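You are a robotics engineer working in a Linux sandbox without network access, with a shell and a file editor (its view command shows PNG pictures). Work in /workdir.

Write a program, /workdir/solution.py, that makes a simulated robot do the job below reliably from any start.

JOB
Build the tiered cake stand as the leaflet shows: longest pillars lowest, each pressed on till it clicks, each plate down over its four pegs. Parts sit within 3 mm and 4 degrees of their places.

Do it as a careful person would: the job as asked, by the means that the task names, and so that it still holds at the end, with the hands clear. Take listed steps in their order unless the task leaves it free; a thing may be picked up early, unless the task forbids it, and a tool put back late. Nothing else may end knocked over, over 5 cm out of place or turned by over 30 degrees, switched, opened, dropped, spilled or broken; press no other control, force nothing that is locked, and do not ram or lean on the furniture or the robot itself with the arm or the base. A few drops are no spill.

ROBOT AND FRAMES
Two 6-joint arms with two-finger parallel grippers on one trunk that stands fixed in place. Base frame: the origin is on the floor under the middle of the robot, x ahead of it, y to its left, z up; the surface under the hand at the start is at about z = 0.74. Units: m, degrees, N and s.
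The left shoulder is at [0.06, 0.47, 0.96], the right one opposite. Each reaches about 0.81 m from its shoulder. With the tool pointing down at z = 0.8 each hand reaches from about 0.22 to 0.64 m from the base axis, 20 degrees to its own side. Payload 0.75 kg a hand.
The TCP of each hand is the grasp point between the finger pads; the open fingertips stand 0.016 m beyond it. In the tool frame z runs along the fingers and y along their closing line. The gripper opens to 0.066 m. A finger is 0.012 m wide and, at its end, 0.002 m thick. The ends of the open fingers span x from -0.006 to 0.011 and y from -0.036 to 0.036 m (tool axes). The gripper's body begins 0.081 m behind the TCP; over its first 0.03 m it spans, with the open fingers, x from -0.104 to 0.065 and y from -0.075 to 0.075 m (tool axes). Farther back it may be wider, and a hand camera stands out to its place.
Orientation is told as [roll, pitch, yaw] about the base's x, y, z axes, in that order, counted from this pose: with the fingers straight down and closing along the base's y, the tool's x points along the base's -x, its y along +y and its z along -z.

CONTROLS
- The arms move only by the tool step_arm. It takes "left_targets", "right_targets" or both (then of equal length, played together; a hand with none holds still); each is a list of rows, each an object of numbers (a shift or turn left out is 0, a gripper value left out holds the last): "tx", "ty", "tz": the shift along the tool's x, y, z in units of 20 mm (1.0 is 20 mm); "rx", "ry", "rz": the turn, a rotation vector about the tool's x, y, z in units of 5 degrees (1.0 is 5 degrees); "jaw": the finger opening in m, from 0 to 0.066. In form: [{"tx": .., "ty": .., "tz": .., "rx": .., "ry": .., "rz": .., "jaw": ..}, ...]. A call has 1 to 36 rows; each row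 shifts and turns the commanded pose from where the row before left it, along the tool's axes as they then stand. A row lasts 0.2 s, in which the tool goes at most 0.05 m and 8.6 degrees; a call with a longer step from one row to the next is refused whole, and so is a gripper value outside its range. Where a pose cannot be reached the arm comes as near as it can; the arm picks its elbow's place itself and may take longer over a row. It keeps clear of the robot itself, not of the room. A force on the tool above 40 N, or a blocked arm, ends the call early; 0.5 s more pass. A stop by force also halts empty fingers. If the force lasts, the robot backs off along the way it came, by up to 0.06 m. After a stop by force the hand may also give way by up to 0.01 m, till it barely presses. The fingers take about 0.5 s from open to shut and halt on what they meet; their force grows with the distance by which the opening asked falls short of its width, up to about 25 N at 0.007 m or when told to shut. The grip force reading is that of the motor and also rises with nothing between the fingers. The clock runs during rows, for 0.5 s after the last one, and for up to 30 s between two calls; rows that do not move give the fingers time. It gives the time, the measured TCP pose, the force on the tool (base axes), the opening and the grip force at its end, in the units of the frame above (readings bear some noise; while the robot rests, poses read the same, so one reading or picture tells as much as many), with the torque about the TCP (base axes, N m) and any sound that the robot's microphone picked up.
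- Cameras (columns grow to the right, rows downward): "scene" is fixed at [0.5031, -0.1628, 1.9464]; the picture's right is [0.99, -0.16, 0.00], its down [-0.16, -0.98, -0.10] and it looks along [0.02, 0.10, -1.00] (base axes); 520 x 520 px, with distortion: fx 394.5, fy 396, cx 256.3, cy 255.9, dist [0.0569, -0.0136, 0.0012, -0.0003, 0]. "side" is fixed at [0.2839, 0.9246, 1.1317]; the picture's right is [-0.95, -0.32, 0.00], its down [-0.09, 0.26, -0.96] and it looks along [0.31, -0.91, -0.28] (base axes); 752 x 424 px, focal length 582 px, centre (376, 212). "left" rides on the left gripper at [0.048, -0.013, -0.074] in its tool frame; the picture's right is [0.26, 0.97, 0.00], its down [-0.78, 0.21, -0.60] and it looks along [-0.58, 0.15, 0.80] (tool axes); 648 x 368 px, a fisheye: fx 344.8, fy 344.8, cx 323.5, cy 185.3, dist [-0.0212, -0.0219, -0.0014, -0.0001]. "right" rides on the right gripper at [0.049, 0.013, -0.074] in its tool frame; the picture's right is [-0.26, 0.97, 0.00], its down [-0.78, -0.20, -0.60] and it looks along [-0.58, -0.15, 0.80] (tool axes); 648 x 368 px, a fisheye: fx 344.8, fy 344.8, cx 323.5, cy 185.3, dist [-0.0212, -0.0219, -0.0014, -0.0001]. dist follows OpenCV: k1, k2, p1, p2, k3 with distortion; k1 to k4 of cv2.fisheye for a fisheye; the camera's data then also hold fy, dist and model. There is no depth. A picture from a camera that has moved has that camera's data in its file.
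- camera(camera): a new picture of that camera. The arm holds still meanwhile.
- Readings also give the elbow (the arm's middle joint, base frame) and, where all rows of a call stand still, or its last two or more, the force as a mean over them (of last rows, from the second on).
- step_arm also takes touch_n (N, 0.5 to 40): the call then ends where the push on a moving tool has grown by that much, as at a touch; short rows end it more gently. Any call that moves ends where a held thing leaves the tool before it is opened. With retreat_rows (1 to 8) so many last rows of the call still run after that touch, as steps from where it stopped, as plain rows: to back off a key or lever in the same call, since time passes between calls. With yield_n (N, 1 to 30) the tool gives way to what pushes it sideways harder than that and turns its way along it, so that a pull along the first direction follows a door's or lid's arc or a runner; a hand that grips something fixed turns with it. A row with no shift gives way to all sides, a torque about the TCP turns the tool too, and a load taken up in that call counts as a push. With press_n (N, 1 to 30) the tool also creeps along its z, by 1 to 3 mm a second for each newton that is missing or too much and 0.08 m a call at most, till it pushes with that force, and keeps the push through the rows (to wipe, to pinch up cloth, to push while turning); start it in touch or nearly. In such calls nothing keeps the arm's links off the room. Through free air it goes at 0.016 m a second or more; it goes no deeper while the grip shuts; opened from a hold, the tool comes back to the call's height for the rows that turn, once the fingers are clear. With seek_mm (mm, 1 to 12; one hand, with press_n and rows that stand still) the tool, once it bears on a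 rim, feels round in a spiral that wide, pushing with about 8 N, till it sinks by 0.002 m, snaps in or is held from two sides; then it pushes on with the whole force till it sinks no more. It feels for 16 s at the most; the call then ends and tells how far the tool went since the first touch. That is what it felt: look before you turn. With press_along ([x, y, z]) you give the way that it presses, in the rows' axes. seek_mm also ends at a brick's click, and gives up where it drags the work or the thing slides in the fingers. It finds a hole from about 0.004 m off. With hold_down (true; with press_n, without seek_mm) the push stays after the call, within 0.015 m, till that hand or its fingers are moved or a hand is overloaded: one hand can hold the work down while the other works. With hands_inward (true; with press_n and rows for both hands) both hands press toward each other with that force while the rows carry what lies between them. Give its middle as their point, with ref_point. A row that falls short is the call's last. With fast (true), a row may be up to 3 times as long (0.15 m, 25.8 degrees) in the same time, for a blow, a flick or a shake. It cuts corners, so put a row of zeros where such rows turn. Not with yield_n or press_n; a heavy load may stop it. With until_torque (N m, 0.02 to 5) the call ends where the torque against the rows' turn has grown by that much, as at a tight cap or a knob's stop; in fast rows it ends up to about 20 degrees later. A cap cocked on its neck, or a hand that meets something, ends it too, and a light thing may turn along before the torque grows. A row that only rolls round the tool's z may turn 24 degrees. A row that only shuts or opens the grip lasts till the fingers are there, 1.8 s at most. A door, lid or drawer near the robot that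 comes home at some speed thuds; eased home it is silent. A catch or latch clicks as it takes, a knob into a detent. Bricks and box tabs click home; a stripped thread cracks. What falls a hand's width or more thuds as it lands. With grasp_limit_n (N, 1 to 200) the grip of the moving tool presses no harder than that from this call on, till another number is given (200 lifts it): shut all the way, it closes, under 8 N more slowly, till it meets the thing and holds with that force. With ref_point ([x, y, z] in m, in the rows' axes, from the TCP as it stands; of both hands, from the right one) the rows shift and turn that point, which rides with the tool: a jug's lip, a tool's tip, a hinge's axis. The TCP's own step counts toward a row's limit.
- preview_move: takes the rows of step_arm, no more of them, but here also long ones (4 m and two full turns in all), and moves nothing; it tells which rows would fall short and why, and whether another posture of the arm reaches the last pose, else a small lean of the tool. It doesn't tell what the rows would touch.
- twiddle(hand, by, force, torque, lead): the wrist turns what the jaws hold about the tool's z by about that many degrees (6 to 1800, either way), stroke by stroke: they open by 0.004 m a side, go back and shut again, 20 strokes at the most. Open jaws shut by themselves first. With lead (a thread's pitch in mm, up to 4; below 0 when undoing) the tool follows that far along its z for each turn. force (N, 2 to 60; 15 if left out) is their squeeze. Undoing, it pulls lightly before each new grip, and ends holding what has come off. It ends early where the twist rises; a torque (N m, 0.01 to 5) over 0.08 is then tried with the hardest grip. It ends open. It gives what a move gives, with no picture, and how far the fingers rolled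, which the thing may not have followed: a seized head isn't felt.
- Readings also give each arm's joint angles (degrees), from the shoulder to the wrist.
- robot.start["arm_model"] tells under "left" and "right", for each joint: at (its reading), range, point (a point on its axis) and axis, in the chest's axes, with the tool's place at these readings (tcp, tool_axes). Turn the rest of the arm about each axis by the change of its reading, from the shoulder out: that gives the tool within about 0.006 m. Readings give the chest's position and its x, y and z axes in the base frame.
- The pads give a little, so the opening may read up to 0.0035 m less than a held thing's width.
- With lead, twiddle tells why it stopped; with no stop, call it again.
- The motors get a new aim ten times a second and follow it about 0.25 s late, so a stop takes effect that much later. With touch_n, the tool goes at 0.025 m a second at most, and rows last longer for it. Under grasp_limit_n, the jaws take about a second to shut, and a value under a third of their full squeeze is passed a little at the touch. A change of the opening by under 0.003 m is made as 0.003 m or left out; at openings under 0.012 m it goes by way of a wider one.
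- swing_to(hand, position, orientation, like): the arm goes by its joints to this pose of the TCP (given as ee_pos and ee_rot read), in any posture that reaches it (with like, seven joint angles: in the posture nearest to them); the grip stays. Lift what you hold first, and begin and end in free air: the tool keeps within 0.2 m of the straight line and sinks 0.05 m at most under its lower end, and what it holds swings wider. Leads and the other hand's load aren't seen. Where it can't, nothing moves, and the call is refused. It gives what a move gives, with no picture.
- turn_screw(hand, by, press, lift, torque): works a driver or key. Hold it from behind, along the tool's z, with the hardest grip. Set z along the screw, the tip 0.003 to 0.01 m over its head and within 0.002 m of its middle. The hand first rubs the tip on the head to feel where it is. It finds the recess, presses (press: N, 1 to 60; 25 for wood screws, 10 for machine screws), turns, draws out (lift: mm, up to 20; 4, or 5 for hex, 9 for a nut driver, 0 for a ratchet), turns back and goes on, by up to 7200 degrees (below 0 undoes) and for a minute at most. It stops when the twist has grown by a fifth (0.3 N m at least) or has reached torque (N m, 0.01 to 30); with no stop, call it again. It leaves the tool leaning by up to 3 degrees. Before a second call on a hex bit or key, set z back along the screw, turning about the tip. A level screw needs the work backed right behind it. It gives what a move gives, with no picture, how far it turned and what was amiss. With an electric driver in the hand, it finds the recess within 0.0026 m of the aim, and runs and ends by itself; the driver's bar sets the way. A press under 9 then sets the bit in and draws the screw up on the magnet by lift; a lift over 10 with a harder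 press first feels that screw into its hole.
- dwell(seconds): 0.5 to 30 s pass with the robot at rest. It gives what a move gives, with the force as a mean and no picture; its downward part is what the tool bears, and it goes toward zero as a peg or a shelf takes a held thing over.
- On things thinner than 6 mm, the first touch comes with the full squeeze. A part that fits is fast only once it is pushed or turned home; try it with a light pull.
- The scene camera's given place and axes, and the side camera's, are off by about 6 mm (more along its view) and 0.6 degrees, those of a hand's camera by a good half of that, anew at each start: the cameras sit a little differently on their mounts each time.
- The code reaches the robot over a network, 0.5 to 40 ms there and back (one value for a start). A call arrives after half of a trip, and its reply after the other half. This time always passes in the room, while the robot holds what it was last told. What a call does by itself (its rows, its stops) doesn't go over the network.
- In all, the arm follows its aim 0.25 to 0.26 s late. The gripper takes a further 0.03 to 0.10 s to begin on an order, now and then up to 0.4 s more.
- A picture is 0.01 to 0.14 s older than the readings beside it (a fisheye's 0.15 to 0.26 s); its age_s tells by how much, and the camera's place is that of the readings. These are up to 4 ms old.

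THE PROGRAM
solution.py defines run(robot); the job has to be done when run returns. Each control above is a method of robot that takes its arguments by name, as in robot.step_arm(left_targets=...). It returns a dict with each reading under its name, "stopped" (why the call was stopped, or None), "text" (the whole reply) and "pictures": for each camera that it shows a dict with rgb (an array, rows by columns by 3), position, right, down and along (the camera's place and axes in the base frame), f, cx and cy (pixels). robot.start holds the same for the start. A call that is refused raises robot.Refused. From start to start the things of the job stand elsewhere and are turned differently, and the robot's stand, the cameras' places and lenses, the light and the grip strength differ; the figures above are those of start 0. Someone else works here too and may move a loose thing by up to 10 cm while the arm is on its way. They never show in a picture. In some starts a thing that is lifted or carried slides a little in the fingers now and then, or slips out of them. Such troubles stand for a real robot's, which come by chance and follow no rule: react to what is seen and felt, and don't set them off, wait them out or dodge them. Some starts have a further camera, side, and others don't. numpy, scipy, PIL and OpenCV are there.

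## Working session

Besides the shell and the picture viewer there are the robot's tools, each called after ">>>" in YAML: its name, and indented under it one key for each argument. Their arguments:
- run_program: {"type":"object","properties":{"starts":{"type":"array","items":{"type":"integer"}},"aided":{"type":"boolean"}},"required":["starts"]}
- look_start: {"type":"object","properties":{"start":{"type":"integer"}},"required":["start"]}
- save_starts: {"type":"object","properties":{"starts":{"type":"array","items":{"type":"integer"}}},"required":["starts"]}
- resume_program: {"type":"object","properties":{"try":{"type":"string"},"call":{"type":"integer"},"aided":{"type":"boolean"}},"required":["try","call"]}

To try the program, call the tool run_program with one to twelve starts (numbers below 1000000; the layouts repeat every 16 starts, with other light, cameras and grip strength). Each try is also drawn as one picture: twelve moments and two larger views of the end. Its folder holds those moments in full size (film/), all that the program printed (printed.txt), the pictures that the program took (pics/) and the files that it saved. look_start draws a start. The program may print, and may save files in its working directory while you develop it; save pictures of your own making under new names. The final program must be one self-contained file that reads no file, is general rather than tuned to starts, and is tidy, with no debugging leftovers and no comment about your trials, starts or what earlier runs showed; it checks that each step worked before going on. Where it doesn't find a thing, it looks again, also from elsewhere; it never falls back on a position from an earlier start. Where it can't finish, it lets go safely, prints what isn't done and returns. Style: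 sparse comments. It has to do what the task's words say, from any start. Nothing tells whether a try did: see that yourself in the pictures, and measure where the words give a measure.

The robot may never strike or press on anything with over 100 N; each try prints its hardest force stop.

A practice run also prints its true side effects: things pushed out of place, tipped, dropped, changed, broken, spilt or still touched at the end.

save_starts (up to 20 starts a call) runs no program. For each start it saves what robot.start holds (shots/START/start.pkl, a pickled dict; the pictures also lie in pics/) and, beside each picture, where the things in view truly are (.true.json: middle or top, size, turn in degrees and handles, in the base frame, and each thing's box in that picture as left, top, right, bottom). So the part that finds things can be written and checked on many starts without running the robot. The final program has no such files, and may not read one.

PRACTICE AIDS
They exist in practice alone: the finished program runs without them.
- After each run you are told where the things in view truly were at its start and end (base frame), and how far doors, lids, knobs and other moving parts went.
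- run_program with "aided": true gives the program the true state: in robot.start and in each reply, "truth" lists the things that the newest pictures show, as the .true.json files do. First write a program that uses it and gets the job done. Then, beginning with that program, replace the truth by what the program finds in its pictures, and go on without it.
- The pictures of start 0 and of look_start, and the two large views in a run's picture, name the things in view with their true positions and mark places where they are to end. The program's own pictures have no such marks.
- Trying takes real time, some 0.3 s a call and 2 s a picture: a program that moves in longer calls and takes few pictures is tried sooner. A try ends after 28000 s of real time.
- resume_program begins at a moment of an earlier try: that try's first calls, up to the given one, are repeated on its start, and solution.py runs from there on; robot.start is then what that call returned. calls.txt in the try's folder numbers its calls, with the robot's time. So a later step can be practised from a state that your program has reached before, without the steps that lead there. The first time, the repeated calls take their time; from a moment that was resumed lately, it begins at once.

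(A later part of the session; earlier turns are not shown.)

View /workdir/v/a.png

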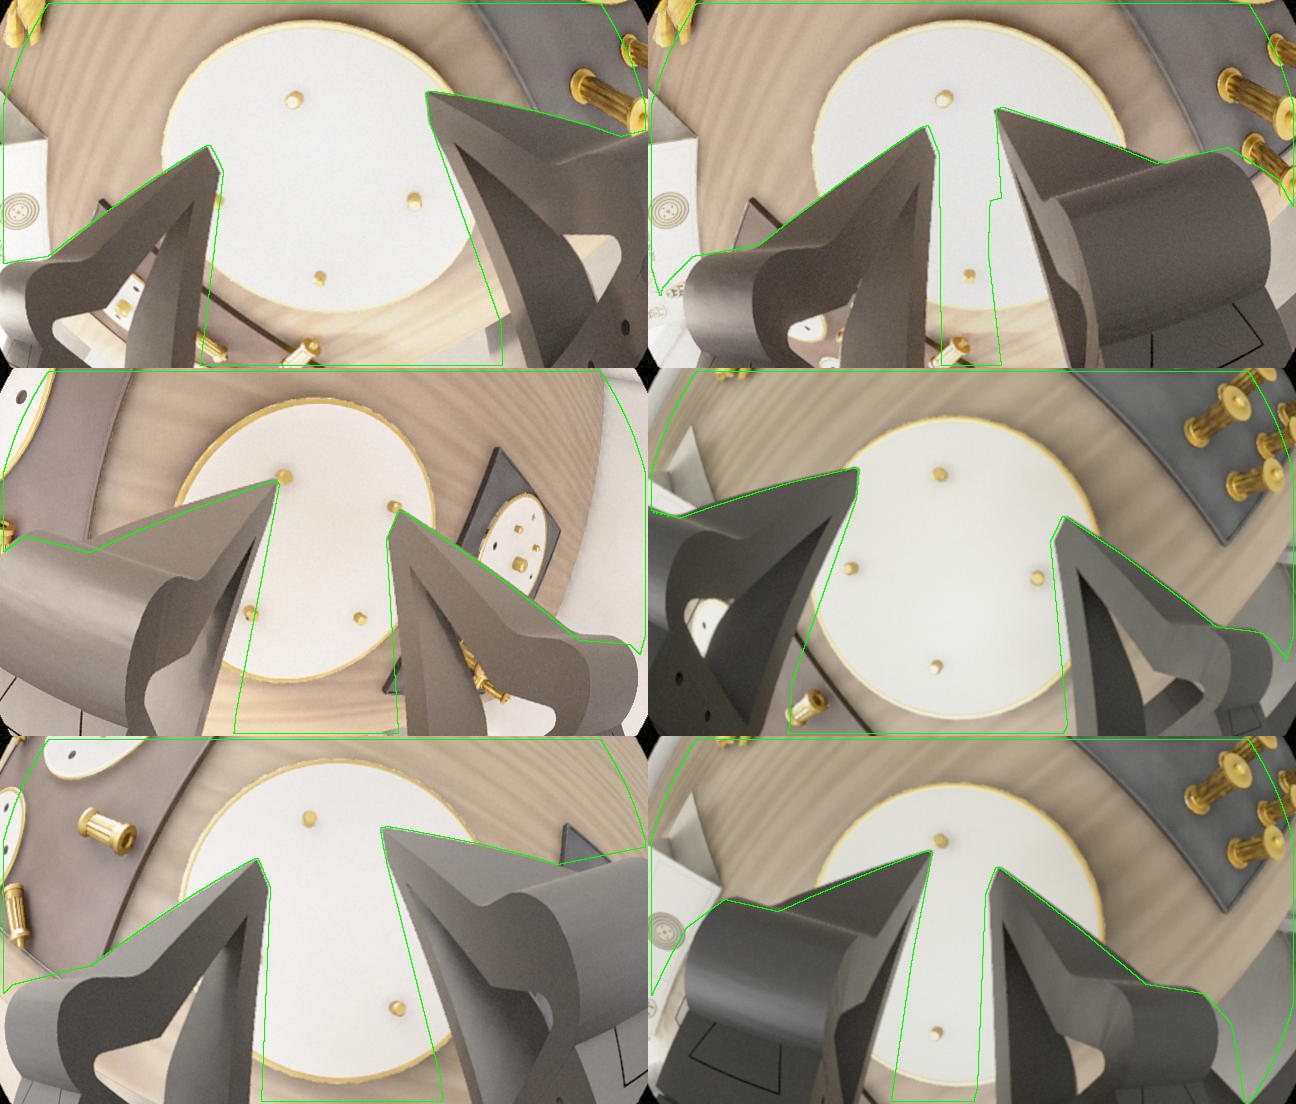

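```bash
cd /workdir; ls; ls m t src; wc -l m/*.py; cat m/a_geom.py m/b_parts.py
```

```text
m
pics
runs
shots
solution.py
src
start0
t
v
m:
a_geom.py
b_parts.py
c_view.py
d_track.py

src:
camlib.py
e2.py
e3.py
e4.py
e5.py
e6.py
e7.py
e8.py
exp2.py
exp_common.py
kin.py

t:
cal.py
common.py
fails.py
fing.py
fing2.py
fing3.py
fing4.py
geo.py
geo2.py
ov.py
  185 m/a_geom.py
   70 m/b_parts.py
  233 m/c_view.py
  152 m/d_track.py
  640 total
"""Builds the tiered cake stand.

The hand cameras track the plates, which also calibrates the soft arms as they work. Each part is
looked at again just before it is taken, and each step is checked before the next one begins.
"""
import itertools
from collections import namedtuple

import cv2
import numpy as np
from scipy import ndimage
from scipy.spatial.transform import Rotation

rad = np.radians
norm = np.linalg.norm
UP = np.array([0.0, 0.0, 1.0])
DOWN_POSE = np.diag([-1.0, 1.0, -1.0])
TABLE = 0.740


class Trouble(Exception):
    """A step did not work."""


# ---------------------------------------------------------------- geometry

def rot(axis, angle):
    c, s = np.cos(angle), np.sin(angle)
    i, j = (axis + 1) % 3, (axis + 2) % 3
    R = np.eye(3)
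    R[i, i], R[j, j], R[j, i], R[i, j] = c, c, s, -s
    return R


def spin(vector):
    return cv2.Rodrigues(np.array(vector, float))[0]


def turn_between(A, B):
    """The rotation vector that takes pose A to pose B, in A's axes."""
    return Rotation.from_matrix(A[:3, :3].T @ B[:3, :3]).as_rotvec()


def pose(R=None, p=(0, 0, 0)):
    M = np.eye(4)
    M[:3, 3] = p
    if R is not None:
        M[:3, :3] = R
    return M


def inverse(M):
    return pose(M[:3, :3].T, -M[:3, :3].T @ M[:3, 3])


def moved(M, shift):
    return pose(M[:3, :3], M[:3, 3] + shift)


def apply(M, points):
    return np.asarray(points) @ M[:3, :3].T + M[:3, 3]


def unit(v):
    return v / (norm(v, axis=-1, keepdims=True) + 1e-12)


def ring(radius, count, z=0.0, phase=0.0):
    a = phase + np.arange(count) * 2 * np.pi / count
    return np.stack([radius * np.cos(a), radius * np.sin(a), np.full(count, z)], 1)


def along(axis, p):
    """A pose at p whose z is the given axis."""
    z = unit(np.asarray(axis, float))
    x = unit(np.cross([0, 1, 0] if abs(z[2]) > 0.7 else UP, z))
    return pose(np.stack([x, np.cross(z, x), z], 1), p)


def twists(axes, points):
    axes = np.asarray(axes, float)
    return np.hstack([np.cross(points, axes), axes]).T


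def free_twists(axes, point):
    """Three shifts along and three turns about the given axes."""
    return np.hstack([np.vstack([axes.T, np.zeros((3, 3))]), twists(axes, point)])


def cylinder_gaps(points, cylinders):
    """Signed distances, points by cylinders (rows of foot, axis, length, radius)."""
    foot, axis, length, radius = cylinders[:, :3], cylinders[:, 3:6], cylinders[:, 6], cylinders[:, 7]
    h = points @ axis.T - (foot * axis).sum(1)
    square = (points ** 2).sum(1)[:, None] - 2 * points @ foot.T + (foot ** 2).sum(1)
    out = np.sqrt(np.maximum(square - h * h, 0)) - radius
    past = np.maximum(-h, h - length)
    return np.hypot(np.maximum(out, 0), np.maximum(past, 0)) + np.minimum(np.maximum(out, past), 0)


def cylinder_hits(eye, rays, cylinders):
    """How far each ray goes before it meets a cylinder."""
    if not len(cylinders):
        return np.full(len(rays), np.inf)
    offset, axis = eye - cylinders[:, :3], cylinders[:, 3:6]
    h, dh = (offset * axis).sum(1), rays @ axis.T + 1e-9
    a, b = np.maximum(1 - dh * dh, 1e-9), rays @ offset.T - h * dh
    root = b * b - a * ((offset ** 2).sum(1) - h * h - cylinders[:, 7] ** 2)
    half = np.sqrt(np.maximum(root, 0))
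    ends = -h / dh, (cylinders[:, 6] - h) / dh
    near = np.maximum((-b - half) / a, np.minimum(*ends))
    far = np.minimum((-b + half) / a, np.maximum(*ends))
    return np.where((root > 0) & (near < far) & (near > 0), near, np.inf).min(1)


# ---------------------------------------------------------------- the arms' build

UPPER_ARM, ELBOW_BEND, FOREARM, HAND = 0.30583, rad(11.21), 0.3, 0.1998
JOINT_LOW = rad([-172, -101, 24, -172, -102, -172])
JOINT_HIGH = rad([172, 67, 175, 172, 123, 172])
SIDES = {"right": 1, "left": -1}


def shoulder(side):
    return np.array([0.06, -0.47 * SIDES[side], 0.96])


def chain(side, q):
    """The tool's pose, and each joint's axis and a point on it."""
    s, top = SIDES[side], shoulder(side)
    upper = rot(2, s * q[0]) @ rot(1, q[1])
    elbow = top + upper @ [np.sin(ELBOW_BEND), 0, np.cos(ELBOW_BEND)] * UPPER_ARM
    fore = upper @ rot(1, q[2])
    wrist = elbow + fore[:, 2] * FOREARM
    rolled = fore @ rot(2, s * q[3])
    hand = rolled @ rot(1, q[4]) @ rot(2, s * q[5])
    axes = np.array([s * UP, upper[:, 1], upper[:, 1], s * fore[:, 2], rolled[:, 1], s * hand[:, 2]])
    return pose(hand, wrist + hand[:, 2] * HAND), axes, np.array([top, top, elbow, wrist, wrist, wrist])


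def forward(side, q):
    return chain(side, q)[0]


def postures(side, M):
    """The joint angles that give a tool pose, one set for each flip of the wrist."""
    s = SIDES[side]
    w = M[:3, 3] - M[:3, 2] * HAND - shoulder(side)
    c = (w @ w - UPPER_ARM ** 2 - FOREARM ** 2) / (2 * UPPER_ARM * FOREARM)
    if abs(c) > 1:
        return []
    bend, yaw = np.arccos(c), np.arctan2(w[1], w[0])
    lean = np.arctan2(np.hypot(w[0], w[1]), w[2]) - np.arctan2(FOREARM * np.sin(bend), UPPER_ARM + FOREARM * c)
    W = (rot(2, yaw) @ rot(1, lean + bend)).T @ M[:3, :3]
    return [np.array([s * yaw, lean - ELBOW_BEND, bend + ELBOW_BEND, s * np.arctan2(k * W[1, 2], k * W[0, 2]),
                      k * np.arccos(np.clip(W[2, 2], -1, 1)), s * np.arctan2(k * W[2, 1], -k * W[2, 0])])
            for k in (1, -1)]


def weight_torques(side, q, load=0.0):
    M, axes, points = chain(side, q)
    top, elbow, wrist = points[1:4]
    masses = [(0.8, 0.3 * top + 0.7 * elbow), (0.73, 0.4 * elbow + 0.6 * wrist),
              (0.72, apply(M, [-0.01, 0, -0.13])), (load, M[:3, 3])]
    torques = np.zeros(6)
    for last, (mass, centre) in zip((2, 3, 6, 6), masses):
        lever = centre - points[:last]
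        torques[:last] += 9.81 * mass * (lever[:, 0] * axes[:last, 1] - lever[:, 1] * axes[:last, 0])
    return torques


def tool_axes(heading, tilt, roll):
    """Fingers tilted from straight down toward a heading; with roll 0 the camera is underneath."""
    return rot(2, heading) @ rot(1, -tilt) @ DOWN_POSE @ rot(2, roll)


FINGER_X = 0.0034


def finger_hulls(jaw):
    """Corners of each finger's wedge and knuckle, in the tool's axes."""
    wedge = [(0.005, 0.002, 0.016), (0.0185, 0.023, -0.043)]
    knuckle = [(0.0185, 0.023, -0.043), (0.026, 0.024, -0.049), (0.028, 0.024, -0.057), (0.021, 0.028, -0.075)]
    return [np.array([(FINGER_X + sx * x, sy * (jaw / 2 + outer * y), z)
                      for x, y, z in part for sx in (1, -1) for outer in (0, 1)])
            for part in (wedge, knuckle) for sy in (1, -1)]


# ---------------------------------------------------------------- the parts

PEG_RADIUS, PEG_HEIGHT, KNOB_RADIUS, KNOB_HEIGHT, COLLAR, SHAFT = 0.0045, 0.010, 0.009, 0.016, 0.0125, 0.0095
PILLAR_NAMES = "long", "medium", "short"
PILLAR_BODY = 0.072, 0.058, 0.044
Shape = namedtuple("Shape", "name radius white thickness holes pegs knob")
SHAPES = (Shape("base", 0.120, 0.1158, 0.018, 0, 0.072, 0),
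          Shape("large plate", 0.098, 0.0938, 0.006, 0.072, 0.054, KNOB_HEIGHT),
          Shape("medium plate", 0.078, 0.0738, 0.006, 0.054, 0.036, KNOB_HEIGHT),
          Shape("small plate", 0.058, 0.0538, 0.006, 0.036, 0, 0.038))


def upright(M, pieces):
    """Cylinder rows for pieces (x, y, bottom, top, radius) of a part at pose M."""
    pieces = np.array(pieces, float)
    return np.column_stack([apply(M, pieces[:, :3]), np.tile(M[:3, 2], (len(pieces), 1)),
                            pieces[:, 3] - pieces[:, 2], pieces[:, 4]])


class Pillar:
    """Its pose lies in the middle of its foot, with z toward its peg."""

    def __init__(self, tier, M):
        self.tier, self.M = tier, M

    @property
    def body(self):
        return PILLAR_BODY[self.tier]

    @property
    def middle(self):
        return apply(self.M, UP * self.body / 2)

    @property
    def standing(self):
        return abs(self.M[2, 2]) > 0.7

    def cylinders(self, M=None):
        top = self.body
        return upright(self.M if M is None else M,
                       [(0, 0, 0, 0.0045, COLLAR), (0, 0, 0, top, SHAFT), (0, 0, top - 0.0045, top, COLLAR),
                        (0, 0, top, top + PEG_HEIGHT, PEG_RADIUS)])


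class Plate:
    """Its pose lies in the middle of its top face; holes lie on its axes, pegs between them."""

    def __init__(self, level):
        self.level, self.shape, self.M = level, SHAPES[level], None
        self.holes = ring(self.shape.holes, 4 if self.shape.holes else 0)
        self.pegs = ring(self.shape.pegs, 4 if self.shape.pegs else 0, phase=np.pi / 4)
        self.filled = set()
        self.placed = level == 0
        self.turn_known = False

    def pillars(self):
        return [Pillar(self.level, self.M @ pose(p=self.pegs[i])) for i in sorted(self.filled)]

    def cylinders(self, M=None):
        shape = self.shape
        pieces = [(0, 0, -shape.thickness, 0, shape.radius)]
        pieces += [(x, y, 0, PEG_HEIGHT, PEG_RADIUS) for x, y, _ in self.pegs]
        pieces += [(0, 0, 0, shape.knob, KNOB_RADIUS)] if shape.knob else []
        return upright(self.M if M is None else M, pieces)


def solids(things):
    return np.vstack([np.zeros((0, 8))] + [thing.cylinders() for thing in things])
```

```bash
cd /workdir; cat m/c_view.py m/d_track.py
```

```text
# ---------------------------------------------------------------- pictures

Marks = namedtuple("Marks", "points normals targets sigmas swell")


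def no_marks():
    return Marks(np.zeros((0, 3)), np.zeros((0, 2)), np.zeros(0), np.zeros(0), np.zeros(0))


def joined(marks):
    return Marks(*map(np.concatenate, zip(no_marks(), *marks)))


def camera_pose(picture):
    u, _, vt = np.linalg.svd(np.array([picture["right"], picture["down"], picture["along"]], float).T)
    return pose(u @ vt, picture["position"])


def sample(image, pixels):
    return ndimage.map_coordinates(image, [pixels[..., 1], pixels[..., 0]], order=1, mode="nearest")


def peak(scores):
    """The place and height of each row's maximum, and whether it lies inside the row."""
    rows, best = np.arange(len(scores)), scores.argmax(1)
    at = np.clip(best, 1, scores.shape[1] - 2)
    before, top, after = scores[rows, at - 1], scores[rows, at], scores[rows, at + 1]
    shift = 0.5 * (before - after) / np.minimum(before - 2 * top + after, -1e-9)
    return at + np.clip(shift, -1, 1), top, at == best


class View:
    """A picture, its lens and the camera's pose M."""

    def __init__(self, picture):
        self.rgb = np.asarray(picture["rgb"])
        self.focal = np.array([picture["f"], picture.get("fy", picture["f"])], float)
        self.centre = np.array([picture["cx"], picture["cy"]], float)
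        self.k = np.array(picture.get("dist", np.zeros(5)), float)
        self.fisheye = picture.get("model") == "fisheye"
        self.M = camera_pose(picture)
        self.red, self.blue = (cv2.GaussianBlur(self.rgb[..., c].astype(np.float32), (0, 0), 0.7) for c in (0, 2))
        self.free = np.zeros(self.blue.shape, np.uint8)
        self.free[3:-3, 3:-3] = 1
        self.gold = None

    @property
    def eye(self):
        return self.M[:3, 3]

    def _bent(self, angle):
        t, k = np.minimum(angle, 1.35) ** 2, self.k
        return 1 + t * (k[0] + t * (k[1] + t * (k[2] + t * k[3])))

    def lens(self, X):
        if self.fisheye:
            r = np.hypot(X[..., 0], X[..., 1]) + 1e-12
            angle = np.arctan2(r, X[..., 2])
            return X[..., :2] * (angle * self._bent(angle) / r)[..., None] * self.focal + self.centre
        x, y, k = X[..., 0] / X[..., 2], X[..., 1] / X[..., 2], self.k
        r = np.minimum(x * x + y * y, 2.0)
        g = 1 + r * (k[0] + r * (k[1] + r * k[4]))
        return np.stack([x * g + 2 * k[2] * x * y + k[3] * (r + 2 * x * x),
                         y * g + 2 * k[3] * x * y + k[2] * (r + 2 * y * y)], -1) * self.focal + self.centre

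    def project(self, points):
        return self.lens((np.asarray(points) - self.eye) @ self.M[:3, :3])

    def rays(self, pixels):
        """World directions of a hand camera's pixels."""
        m = (pixels - self.centre) / self.focal
        angle = bent = norm(m, axis=-1, keepdims=True) + 1e-12
        for _ in range(4):
            angle = bent / self._bent(angle)
        return np.concatenate([m * np.sin(angle) / bent, np.cos(angle)], -1) @ self.M[:3, :3].T

    def shows(self, pixels):
        h, w = self.free.shape
        x, y = np.clip(pixels[..., 0], 0, w - 1), np.clip(pixels[..., 1], 0, h - 1)
        return self.free[y.astype(int), x.astype(int)] > 0

    def sees(self, points, cylinders, margin=0.002):
        to = points - self.eye
        return self.shows(self.project(points)) & (cylinder_hits(self.eye, unit(to), cylinders)
                                                   > norm(to, axis=1) - margin)

    def outline(self, points):
        return cv2.convexHull(np.clip(self.project(points), -3000, 3000).round().astype(np.int32))

    def hide_fingers(self, tool, jaw, margin):
        h, w = self.free.shape
        hidden = np.zeros_like(self.free)
        for corners in finger_hulls(jaw):
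            edges = [np.linspace(a, b, 6) for a, b in itertools.combinations(apply(tool, corners), 2)]
            cv2.fillConvexPoly(hidden, self.outline(np.vstack(edges)), 1)
        y, x = np.ogrid[:h, :w]
        self.free[:] = 0
        self.free[3:-3, 3:-3] = 1
        self.free[cv2.distanceTransform(1 - hidden, cv2.DIST_L2, 3) <= margin] = 0
        self.free[np.hypot(x - self.centre[0], y - self.centre[1]) > 0.96 * self.focal[0]] = 0

    def slopes(self, points, normals):
        """How each point's pixel moves along its normal under a twist of the world."""
        steps = self.project(points[:, None] + 1e-5 * np.eye(3)) - self.project(points)[:, None]
        g = np.einsum("nij,nj->ni", steps, normals) / 1e-5
        return np.hstack([g, np.cross(points, g)])

    def misses(self, marks, M):
        """The marks' errors in pixels for a part at pose M, and their slopes."""
        points = apply(M, marks.points)
        return (self.project(points) * marks.normals).sum(1) - marks.targets, self.slopes(points, marks.normals)

    def profiles(self, image, pixels, normals, reach):
        return sample(image, pixels[:, None] + np.arange(-reach, reach + 1)[:, None] * normals[:, None])

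    def white_of(self, plate):
        r = plate.shape.white
        pixels = self.project(apply(plate.M, np.vstack([ring(0.88 * r, 40), ring(0.4 * r, 20)])))
        pixels = pixels[self.shows(pixels)].astype(int)
        if len(pixels) < 5:
            return np.full(3, 255.0)
        colours = self.rgb[pixels[:, 1], pixels[:, 0]].astype(float)
        return np.median(colours[colours[:, 2] >= np.median(colours[:, 2])], 0) + 1


def find_discs(view, shape, height, around, span, count=3):
    """Likely middles of a white disc of this shape within span of a point."""
    step = 0.002
    radius = shape.white / step
    n = int((span + 1.2 * shape.white) / step)
    offsets = np.arange(-n, n + 1) * step
    grid = np.stack(np.broadcast_arrays(around[0] + offsets, around[1] + offsets[:, None], height), -1)
    pixels = view.project(grid)
    shown = cv2.erode(view.shows(pixels).astype(np.float32), np.ones((5, 5)))
    blue = cv2.GaussianBlur(sample(view.blue, pixels), (0, 0), 1.0)
    gy, gx = np.gradient(np.log(blue + 25))
    weight = shown / np.maximum(np.hypot(gx, gy), 0.05)
    bright = shown * np.clip(blue / (np.percentile(blue[shown > 0], 97) + 1) if shown.any() else 0, 0, 1)
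    m = int(1.15 * radius)
    y, x = np.mgrid[-m:m + 1, -m:m + 1].astype(np.float32)
    r = np.hypot(x, y) + 1e-6

    def total(image, kernel):
        return cv2.filter2D(image.astype(np.float32), -1, kernel.astype(np.float32), borderType=cv2.BORDER_CONSTANT)

    def mean(image, band):
        return total(image, band) / np.maximum(total(shown, band), 0.4 * band.sum())

    score = 0
    for scale in (0.95, 1.0, 1.05):
        band = np.exp(-0.5 * ((r - scale * radius) / 1.5) ** 2)
        edge = -(total(gx * weight, band * x / r) + total(gy * weight, band * y / r))
        score = np.maximum(score, edge / np.maximum(total(shown, band), 0.4 * band.sum()))
    score = score * mean(bright, (r > 0.75 * radius) & (r < 0.92 * radius))
    score[np.hypot(offsets, offsets[:, None]) > span] = 0
    found = []
    for _ in range(count):
        at = np.unravel_index(score.argmax(), score.shape)
        found.append((score[at], grid[at]))
        score[norm(grid - grid[at], axis=-1) < 0.025] = 0
    return [(value, point) for value, point in found if value > 0.2]


def rim_marks(view, plate, blockers, reach):
    """Where the plate's white face ends, and how many such points should show."""
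    local = ring(plate.shape.white, 96)
    local = local[view.sees(apply(plate.M, local), blockers)]
    pixels = view.project(apply(plate.M, local))
    tangents = unit(view.project(apply(plate.M, local @ rot(2, 1e-3))) - pixels)
    normals = tangents[:, ::-1] * [1, -1]
    normals *= np.sign(((view.project(apply(plate.M, local * 1.01)) - pixels) * normals).sum(1))[:, None]
    if not len(local):
        return no_marks(), 0
    white = view.white_of(plate)
    red, blue = (view.profiles(image, pixels, normals, reach + 3) / white[c] for image, c in ((view.red, 0), (view.blue, 2)))
    bright = np.clip(blue[:, :-4] / 0.75, 0, 1) ** 2
    drop, dimming = blue[:, 1:-3] - blue[:, 3:-1], red[:, 1:-3] - red[:, 3:-1]
    gilding = (drop - 0.9 * dimming) * bright
    rows, rough = np.arange(len(local)), gilding.argmax(1)
    at, _, inside = peak(drop - 0.5 * np.maximum(np.abs(np.arange(drop.shape[1]) - rough[:, None]) - 1, 0))
    good = inside & (np.abs(at - rough) < 1.4) & (gilding[rows, rough] > 0.04)
    at -= reach + 1
    good &= view.shows(pixels + at[:, None] * normals)
    # In glare the gilding fades, and the edge found may be the outer one.
    clear = (dimming[rows, rough] < 0.55 * drop[rows, rough]) & (gilding[rows, rough] > 0.12)
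    sigmas = np.where(clear, 0.8, 0.004 * view.focal[0] / norm(plate.M[:3, 3] - view.eye) + 1)
    return Marks(local[good], normals[good], ((pixels * normals).sum(1) + at)[good], sigmas[good],
                 np.ones(good.sum())), len(local)


def spots_of(plate):
    """Middles and radii of the holes and bare pegs."""
    return ([(hole - UP * 0.0004, 0.005) for hole in ([] if plate.placed else plate.holes)]
            + [(peg + UP * 0.0039, 0.005) for i, peg in enumerate(plate.pegs) if i not in plate.filled])


def spot_marks(view, plate, blockers, reach):
    """Where the holes and pegs show as dark spots, and how many should."""
    marks, expected = [], 0
    for local, radius in spots_of(plate):
        around = apply(plate.M, local + ring(1.7 * radius, 8))
        point = apply(plate.M, local)
        size = radius * view.focal[0] / norm(point - view.eye)
        if size < 2.5 or not view.sees(around, blockers, 0.004).all():
            continue
        expected += 1
        pixel, half = view.project(point), int(1.5 * size) + reach + 1
        corner = np.maximum(pixel.round().astype(int) - half, 0)
        window = view.blue[corner[1]:corner[1] + 2 * half + 1, corner[0]:corner[0] + 2 * half + 1]
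        white = np.percentile(window, 70)
        labels, count = ndimage.label(window < min(0.78 * white, 0.5 * (white + window.min())))
        rim = set(np.concatenate([labels[0], labels[-1], labels[:, 0], labels[:, -1]]))
        spots = []
        for label in set(range(1, count + 1)) - rim:
            moments = cv2.moments(cv2.convexHull(np.argwhere(labels == label)[:, ::-1].astype(np.int32)))
            if 0.12 < moments["m00"] / (np.pi * size ** 2) < 2.0:
                spots.append(corner + np.array([moments["m10"], moments["m01"]]) / moments["m00"])
        spot = min(spots, key=lambda s: norm(s - pixel), default=None)
        if spot is not None and norm(spot - pixel) < reach + 0.3 * size:
            marks.append(Marks(np.array([local, local]), np.eye(2), spot, np.full(2, 0.3 + 0.04 * size), np.zeros(2)))
    return joined(marks), expected


def best_turn(view, plate, blockers):
    """The turn about its axis that lays the plate's holes and pegs on dark spots."""
    local = np.array([spot for spot, _ in spots_of(plate)])
    turns = rad(np.arange(-45, 45, 1.5))
    points = np.vstack([apply(plate.M, local @ rot(2, turn).T) for turn in turns])
    dark = 1 - sample(cv2.GaussianBlur(view.blue, (0, 0), 1.5), view.project(points)) / view.white_of(plate)[2]
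    dark = np.where(view.sees(points, blockers, 0.004), np.clip(dark, 0, 0.6), 0.1)
    return turns[dark.reshape(len(turns), -1).sum(1).argmax()]


# ---------------------------------------------------------------- calibration and tracking

def soft_weights(errors, sigmas):
    return 1 / (sigmas ** 2 + 0.5 * errors ** 2)


class Tracker:
    """An iterated Kalman filter over each arm's errors and the plates' poses.

    An arm's state is its joint offsets, its sag per N m, its camera's mounting error and the small
    error left over in its latest picture.
    """
    OFFSET, SAG, MOUNT, SLACK, ARM = slice(0, 6), slice(6, 12), slice(12, 18), slice(18, 24), 24
    SLACK_SIGMA = np.r_[[0.0005] * 3, [rad(0.12)] * 3]

    def __init__(self, mounts):
        self.mounts = mounts
        self.plates = [Plate(level) for level in range(4)]
        arm = np.r_[rad([2, 1.5, 1.5, 3, 3, 3]), rad([1e-3, 0.08, 0.15, 0.3, 0.3, 1e-3]),
                    0.0025, 0.0025, 0.004, rad([0.5] * 3), self.SLACK_SIGMA]
        self.P = np.diag(np.r_[arm, arm, np.ones(24), 0.5] ** 2)
        self.x = np.zeros(len(self.P))

    def _arm(self, side):
        first = self.ARM * (side == "left")
        return np.arange(first, first + self.ARM)

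    def _plate(self, plate):
        return 2 * self.ARM + 6 * plate.level + np.arange(6)

    def _reset(self, where, values, sigmas):
        self.x[where], self.P[where], self.P[:, where] = values, 0, 0
        self.P[where, where] = np.square(sigmas)

    def _place(self, plate):
        x = self.x[self._plate(plate)]
        plate.M = pose(spin([x[3], x[4], 0]) @ rot(2, x[5]), x[:3])

    def expect(self, plate, M, across, height, tilt, turn):
        self._reset(self._plate(plate), np.r_[M[:3, 3], -M[1, 2], M[0, 2], np.arctan2(M[1, 0], M[0, 0])],
                    [across, across, height, tilt, tilt, turn])
        self._place(plate)

    def loosen(self, plate, across, turn):
        where = self._plate(plate)[[0, 1, 5]]
        self.P[where, where] += np.square([across, across, turn])

    def joint_error(self, side, q, load=0.0):
        x = self.x[self._arm(side)]
        return x[self.OFFSET] + x[self.SAG] * weight_torques(side, q, load)

    def mount(self, side):
        error = self.x[self._arm(side)][self.MOUNT]
        return self.mounts[side] @ pose(spin(error[3:]), error[:3])

    def _aim(self, view):
        """Sets the view's pose from the state and gives its twists for that arm's state."""
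        slack = self.x[self._arm(view.side)][self.SLACK]
        tool, axes, points = chain(view.side, view.q + self.joint_error(view.side, view.q, view.load))
        view.tool = pose(spin(slack[3:]) @ tool[:3, :3], tool[:3, 3] + slack[:3])
        view.M = view.tool @ self.mount(view.side)
        joints = twists(axes, points)
        return np.hstack([joints, joints * weight_torques(view.side, view.q, view.load),
                          free_twists(view.M[:3, :3].T, view.eye), free_twists(np.eye(3), tool[:3, 3])])

    def _relative(self, view, plate):
        """The plate's twist against the camera for each state."""
        self._place(plate)
        T = np.zeros((6, len(self.x)))
        T[:, self._arm(view.side)] = -self._aim(view)
        T[:, self._plate(plate)] = free_twists(np.eye(3), plate.M[:3, 3])
        return T

    def begin(self, view):
        arm = self._arm(view.side)
        self._reset(arm[self.SLACK], 0, self.SLACK_SIGMA)
        self._aim(view)
        doubt = np.sqrt(self.P[arm[self.MOUNT], arm[self.MOUNT]][:3].sum())
        view.hide_fingers(view.tool, view.jaw, 5 + 4000 * doubt)

    def _settle(self, view, plate, marks, prior, stiffness):
        for _ in range(2):
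            T = self._relative(view, plate)
            errors, slopes = view.misses(marks, plate.M)
            J = slopes @ T
            J[:, -1] = marks.swell
            errors = errors + marks.swell * self.x[-1]
            w = soft_weights(errors, marks.sigmas)
            A = stiffness + J.T @ (J * w[:, None])
            self.x = self.x - np.linalg.solve(A, stiffness @ (self.x - prior) + J.T @ (w * errors))
        self._relative(view, plate)
        return A, np.abs(view.misses(marks, plate.M)[0] + marks.swell * self.x[-1])

    def _fit(self, view, plate, others, guess):
        prior, stiffness = self.x.copy(), np.linalg.inv(self.P)
        if guess is not None:
            middle = Marks(np.zeros((2, 3)), np.eye(2), view.project(guess), np.ones(2), np.zeros(2))
            errors, slopes = view.misses(middle, plate.M)
            J = slopes @ self._relative(view, plate)
            self.x = self.x - self.P @ J.T @ np.linalg.solve(J @ self.P @ J.T + np.eye(2), errors)
            self._settle(view, plate, middle, prior, stiffness)
        reaches = (10, 6, 5, 4) if guess is not None else (6, 5, 4)
        for reach in reaches:
            blockers = np.vstack([others, solids(plate.pillars())])
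            rim, rim_count = rim_marks(view, plate, blockers, reach)
            if len(rim.targets) < 18:
                return False
            if reach == 5 and not plate.turn_known:
                turn = self._plate(plate)[5]
                self.x[turn] = prior[turn] = self.x[turn] + best_turn(view, plate, blockers)
                self._place(plate)
            spots, spot_count = spot_marks(view, plate, blockers, reach + 2) if reach <= 5 else (no_marks(), 0)
            A, errors = self._settle(view, plate, joined([rim, spots]), prior, stiffness)
        on_rim = (errors[:len(rim.targets)] < 0.5 + rim.sigmas).sum()
        on_spot = (errors[len(rim.targets):].reshape(-1, 2).max(1) < 3.5 * spots.sigmas[::2]).sum()
        surprise = (self.x - prior) @ stiffness @ (self.x - prior)
        view.note = (plate.level, on_rim, rim_count, on_spot, spot_count, round(surprise, 1))  # DEV
        view.marks = getattr(view, "marks", {}); view.marks[plate.level] = (rim, spots)  # DEV
        found = on_rim / rim_count + (on_spot + 0.5) / (spot_count + 1)
        if found < 1.15 or surprise > 40 or (on_spot < 2 and not plate.turn_known):
            return False
        self.P = np.linalg.inv(A)
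        plate.turn_known = True
        return True

    def track(self, view, plate, others):
        """Refines the state from one plate. None: it is hardly in view. False: it is not there."""
        self._reset([-1], 0, [0.5])
        T = self._relative(view, plate)
        rim = apply(plate.M, ring(plate.shape.white, 32))
        to = view.eye - plate.M[:3, 3]
        if view.sees(rim, others).mean() < 0.3 or norm(to) > 0.55 or to[2] < 0.35 * norm(to):
            return None
        shift = np.hstack([np.eye(3), np.cross(plate.M[:3, 3], np.eye(3))])[:2] @ T
        doubt = np.sqrt(np.trace(shift @ self.P @ shift.T))
        guesses = [None] if doubt * view.focal[0] / norm(to) < 6 else []
        guesses += [point for _, point in find_discs(view, plate.shape, plate.M[2, 3], plate.M[:3, 3],
                                                     min(3 * doubt + 0.01, 0.16), 2)]
        prior = self.x.copy()
        for guess in guesses:
            if self._fit(view, plate, others, guess):
                break
            self.x = prior.copy()
            self._relative(view, plate)
        else:
            return False
        for other in self.plates:
            if other.M is not None:
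                self._place(other)
        return True
```

```bash
cd /workdir; cat t/common.py; cat src/exp2.py; cat src/e8.py; cat src/e6.py
```

```text
import pickle,glob,sys,time,os
for f in sorted(glob.glob('/workdir/m/*.py')): exec(compile(open(f).read(),f,'exec'))
np.set_printoptions(precision=3,suppress=True,linewidth=220)
def rp(r,h): return pose(Rotation.from_euler('xyz',r[h+'_ee_rot'],degrees=True).as_matrix()@DOWN_POSE,r[h+'_ee_pos'])
def load(s):
    L=pickle.load(open(glob.glob('/workdir/runs/01[12]_start%d/log.pkl'%s)[0],'rb')); st=L[0]['r']
    mounts={h:inverse(rp(st,h))@camera_pose(st['pictures'][h]) for h in SIDES}
    views=[]; truth={}
    for l in L:
        for t in l['r'].get('truth',[]): truth[(t['name'],tuple(np.round(t['centre'],2)))]=t
        if l['name']!='camera': continue
        h=list(l['r']['pictures'])[0]; v=View(l['r']['pictures'][h]); v.tag=l['tag']
        if h=='scene': scene=v; tr=l['r']['truth']; continue
        q0=rad(l['last'][h+'_joint angles'])[[0,1,3,4,5,6]]
        v.side=h; v.q=min(postures(h,v.M@inverse(mounts[h])),key=lambda q:np.abs(q-q0).sum()); v.jaw=l['last'][h+'_opening']; v.load=0.
        views.append(v)
    return mounts,scene,views,tr
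def true_plates(tr):
    return [next(t for t in tr if n in t['name']) for n in ('base','large','medium cake','small')]
def sheet(ims,cols,name='v/a.png'):
    ims=list(ims)
    while len(ims)%cols: ims.append(ims[0]*0)
    cv2.imwrite('/workdir/'+name,np.vstack([np.hstack(ims[i:i+cols]) for i in range(0,len(ims),cols)]))
def calibrate(s,log=False):
    mounts,scene,views,tr=load(s); K=Tracker(mounts); TP=true_plates(tr)
    for p,t in zip(K.plates,TP):
        z=TABLE+(0.018 if p.level==0 else 0.014)
        f=find_discs(scene,p.shape,z,[0.55,0],0.6)
        if log: print(p.shape.name,[(round(float(a),2),(b[:2]-t['centre'][:2]).round(3)) for a,b in f])
        K.expect(p,pose(p=f[0][1]),0.015,0.002,rad(0.15),1.0)
    for v in views:
        K.begin(v); v.res=[]
        for p in sorted(K.plates,key=lambda p:norm(v.project(p.M[:3,3])-[324,130])):
            v.note=None; ok=K.track(v,p,solids([o for o in K.plates if o is not p]))
            if ok is not None: v.res.append((ok,v.note))
        v.slack=K.x[K._arm(v.side)][K.SLACK].copy()
        if log: print(v.tag,[(int(a),)+tuple(map(float,b or ())) for a,b in v.res],(v.slack[:3]*1e3).round(1))
    return K,scene,views,tr
import time, pickle, os, glob
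np.set_printoptions(precision=4,suppress=True,linewidth=200)
rad=np.radians
def tool(pos, az, tilt, spin=0):
    return T(Rz(rad(az))@Ry(-rad(tilt))@R0@Rz(rad(spin)), pos)
def ang(A,B): return Rot.from_matrix(A[:3,:3].T@B[:3,:3]).magnitude()
class Link:
    def __init__(s,robot): s.robot=robot; s.r=robot.start; s.log=[]; s.arms={}
    def call(s,name,tag='',**k):
        r=getattr(s.robot,name)(**k)
        if 'left_ee_pos' in r: s.r=r
        s.log.append(dict(name=name,tag=tag,args=k,r=r,last={a:b for a,b in s.r.items() if a!='pictures'},cmd={h:a.cmd.copy() for h,a in s.arms.items()}))
        extra=[l for l in r['text'].split('\n') if not l.startswith(('left','right','chest','clock','taken','truth'))]
        if extra: print('   #',len(s.log),extra)
        return r
    def save(s): pickle.dump(s.log,open('log.pkl','wb'))
class Arm:
    def __init__(s,link,h,off):
        s.link=link; s.h=h; s.off=off; link.arms[h]=s; s.cmd=s.q
        s.edge=rad([[-0.2,-0.25,-0.4,-0.1,-0.05,-0.1],[0.05,1.25,0.25,0.3,0.3,0.1]])
    @property
    def q(s):
        q0=joints(s.link.r,s.h); c=ik(s.h,pose(s.link.r,s.h))
        return min(c,key=lambda q:np.abs(q-q0).sum()) if c else q0
    @property
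    def M(s): return fk(s.h,s.q+s.off)
    def solve(s,M,near=None):
        near=s.q if near is None else near
        c=[q-s.off for q in ik(s.h,M)]; c=[q for q in c if np.all(q>LO+.02) and np.all(q<HI-.02)]
        return min(c,key=lambda q:np.abs(q-near).sum()) if c else None
    def send(s,cs,jaw=None,**k):
        rows=[]
        for c in cs:
            c0=s.cmd; n=1
            while True:
                Ms=[fk(s.h,c0+(c-c0)*i/n) for i in range(n+1)]
                if all(np.linalg.norm(a[:3,3]-b[:3,3])<0.04 and ang(a,b)<rad(8.3) for a,b in zip(Ms,Ms[1:])): break
                n+=1
            for a,b in zip(Ms,Ms[1:]):
                D=np.linalg.inv(a)@b
                row=dict(zip(('tx','ty','tz','rx','ry','rz'),map(float,[*D[:3,3]/0.02,*Rot.from_matrix(D[:3,:3]).as_rotvec(degrees=True)/5])))
                if jaw is not None: row['jaw']=jaw
                rows.append(row)
            s.cmd=c
        for i in range(0,len(rows),36): r=s.link.call('step_arm',**{s.h+'_targets':rows[i:i+36]},**k)
        return r
    def follow(s,qs,hold=0,**k):
        q=s.q; lag=q-s.cmd; cs=[]; at=q.copy()
        for g in qs:
            e=g-at; up=e>rad(0.04); dn=e<-rad(0.04)
            far=np.abs(g-q)>rad(0.6)
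            lag=np.where(up,np.where(far,s.edge[0],np.minimum(lag,s.edge[0])),np.where(dn,np.where(far,s.edge[1],np.maximum(lag,s.edge[1])),lag))
            at=np.where(up|dn,g,at); cs.append(at-lag)
        return s.send(cs+[cs[-1]]*hold,**k)
    def swing(s,g,**k):
        q=s.q; return s.follow([q+(g-q)*t for t in (0.9,0.97,1)],**k)
    def line(s,M,step=0.01,**k):
        A=s.M; v=Rot.from_matrix(A[:3,:3].T@M[:3,:3]).as_rotvec(); n=int(max(1,np.ceil(np.linalg.norm(M[:3,3]-A[:3,3])/step),np.ceil(np.linalg.norm(v)/rad(5))))
        qs=[s.q]
        for i in range(1,n+1): qs.append(s.solve(T(A[:3,:3]@Rot.from_rotvec(v*i/n).as_matrix(),A[:3,3]+(M[:3,3]-A[:3,3])*i/n),qs[-1]))
        return s.follow(qs[1:],**k)
    def trim(s,M,tol=0.0008,n=5):
        out=[]
        for i in range(n+1):
            e=s.M[:3,3]-M[:3,3]; out.append(np.round(e*1e3,1))
            if np.linalg.norm(e*[1,1,0.6])<tol or i==n: break
            s.follow([s.solve(M)])
        print('  trim',*out,'ang %.1f'%np.degrees(ang(s.M,M)))
    def show(s,tag=''):
        r=s.link.r; h=s.h; M=s.M
        print(tag,len(s.link.log),r['clock'],'pos',M[:3,3],'tilt %.1f'%np.degrees(np.arccos(-M[2,2])),'lag',np.round(np.degrees(s.q-s.cmd),2),'F',r[h+'_contact_force'],'o',r[h+'_opening'],r[h+'_finger_force'],r['stopped'])
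    def snap(s,tag='',side=False):
        s.link.call('dwell',seconds=0.5); s.link.call('camera',tag=tag,camera=s.h)
        if side: s.link.call('camera',tag=tag,camera='side')
def up(M,z): M=M.copy(); M[2,3]+=z; return M
def truth(link,name): return [t for t in link.call('camera',camera='scene')['truth'] if name in t['name']]
def mount(link,h):
    p=link.robot.start['pictures'][h]; R=np.array([p['right'],p['down'],p['along']],float).T; u,_,v=np.linalg.svd(R)
    return np.linalg.inv(pose(link.robot.start,h))@T(u@v,p['position'])
def view(a,C,target,az,tilt,spin,D):
    ray=C[:3,:3]@np.array([0,-0.2,0.98]); best=None
    for ds in (0,12,-12,25,-25):
        for dt in (0,8,16,24):
            M=tool([0,0,0],az,tilt+dt,spin+ds); M[:3,3]=target-M[:3,:3]@(C[:3,3]+ray*D)
            q=a.solve(M)
            if q is None or q[2]<rad(28) or abs(q[4])<rad(12) or abs(q[3])>rad(110): continue
            c=abs(ds)/12+dt/6+np.abs(q-a.q).max()
            if best is None or c<best[0]: best=(c,q)
    return None if best is None else best[1]
def run(robot):
    k=Link(robot); arms={h:Arm(k,h,np.zeros(6)) for h in ('right','left')}
    k.log.append(dict(name='start',tag='',args={},r=robot.start,last={a:b for a,b in robot.start.items() if a!='pictures'},cmd={}))
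    park=rad([-20,0,70,0,100,0])
    try:
        for a in arms.values(): a.swing(park)
        k.call('dwell',seconds=0.5)
        tr=k.call('camera',tag='scene',camera='scene')['truth']
        P={t['name'].split()[0]:np.r_[t['centre'][:2],0.755] for t in tr if 'pillar' not in t['name']}
        for h,a in arms.items():
            s=SG[h]; C=mount(k,h)
            c=P['large']+[-0.13,-0.03,0] if h=='right' else (P['medium']+P['small'])/2+[-0.03,-0.06,0]
            pl=P['large'] if h=='right' else P['medium']
            b=P['cake']; rz=lambda p:np.degrees(np.arctan2(*(p-shoulder(h))[1::-1]))
            V=[(pl,0,0,0,0.33),(c+[-0.04,0,0],0,0,0,0.32),(c+[0,0,0],0,25,0,0.32),(c+[0,0.06*s,0],90*s,10,0,0.3),(c+[0,-0.05*s,0],-90*s,10,0,0.3),
               (b,rz(b)+20*s,20,0,0.3),(b,rz(b)-25*s,45,180,0.28),(c+[0.06,0,0],-15*s,24,180,0.33),(c+[-0.06,0,0],-15*s,20,180,0.33),
               (c+[-0.03,0.07,0],-40*s,40,180,0.235),(c+[-0.03,-0.07,0],-50*s,35,180,0.235),(pl,rz(pl)-20*s,45,180,0.235)]
            for i,v in enumerate(V):
                q=view(a,C,*v)
                if q is None: print(h,i,'no view'); continue
                q0=a.q; lo=min((fk(h,q0+(q-q0)*t)@np.array([[0,0,.016,1],[-.116,0,-.125,1],[.065,0,-.088,1]]).T)[2].min() for t in np.linspace(0,1,20))
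                if lo<0.855: continue
                a.swing(q,hold=2); k.call('camera',tag='%s%d'%(h,i),camera=h)
            a.swing(a.solve(up(a.M,0.08)) if a.solve(up(a.M,0.08)) is not None else a.q); a.swing(park)
    finally: k.save()
KP=np.array([43,265,227,10,37,10.])
def jac(h,q):
    M=fk(h,q); J=np.zeros((6,6))
    for i in range(6):
        d=np.zeros(6); d[i]=1e-5; N=fk(h,q+d)
        J[:3,i]=(N[:3,3]-M[:3,3])/1e-5; J[3:,i]=Rot.from_matrix(N[:3,:3]@M[:3,:3].T).as_rotvec()/1e-5
    return J
def run(robot):
    k=Link(robot); a=Arm(k,'right',rad([0.35,0.29,-0.29,-1.14,0.15,1.29]))
    L=pickle.load(open('/workdir/runs/007_start9/log.pkl','rb')); a.cmd=L[33]['cmd']['right']
    try:
        a.show('start'); M0=a.M; c0=a.cmd.copy(); J=jac('right',a.q+a.off); fb=np.zeros(6)
        for F in (3,6,9,12,15,18,21,24,27,30,34):
            e=M0[:3,3]-a.M[:3,3]; e[2]=0
            fb+=0.7*np.linalg.solve(J,np.r_[e,0,0,0])
            c=c0+J.T@[0,0,-F,0,0,0]/KP+fb
            r=a.send([c,c,c]); a.show('F %d'%F); print('     mean',r.get('right_mean force'),r['right_ft_torque'],'d',(a.M[:3,3]-M0[:3,3])*1e3)
            if F in (15,24): print([(t['centre'],t['tilt'],t['foot_top_z']) for t in truth(k,'') if abs(t['centre'][1])<0.06 and t['centre'][0]<0.65])
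            if 'click' in r['text']: print(r['text']); break
        a.snap('press',1)
        print([(t['centre'],t['tilt'],t['foot_top_z']) for t in truth(k,'') if abs(t['centre'][1])<0.06 and t['centre'][0]<0.65])
        a.send([c0]*3); a.send([c0]*3,jaw=0.04); a.show('open'); a.snap('open',1)
        print([(t['centre'],t['tilt'],t['foot_top_z']) for t in truth(k,'') if abs(t['centre'][1])<0.06 and t['centre'][0]<0.65])
    finally: k.save()
```

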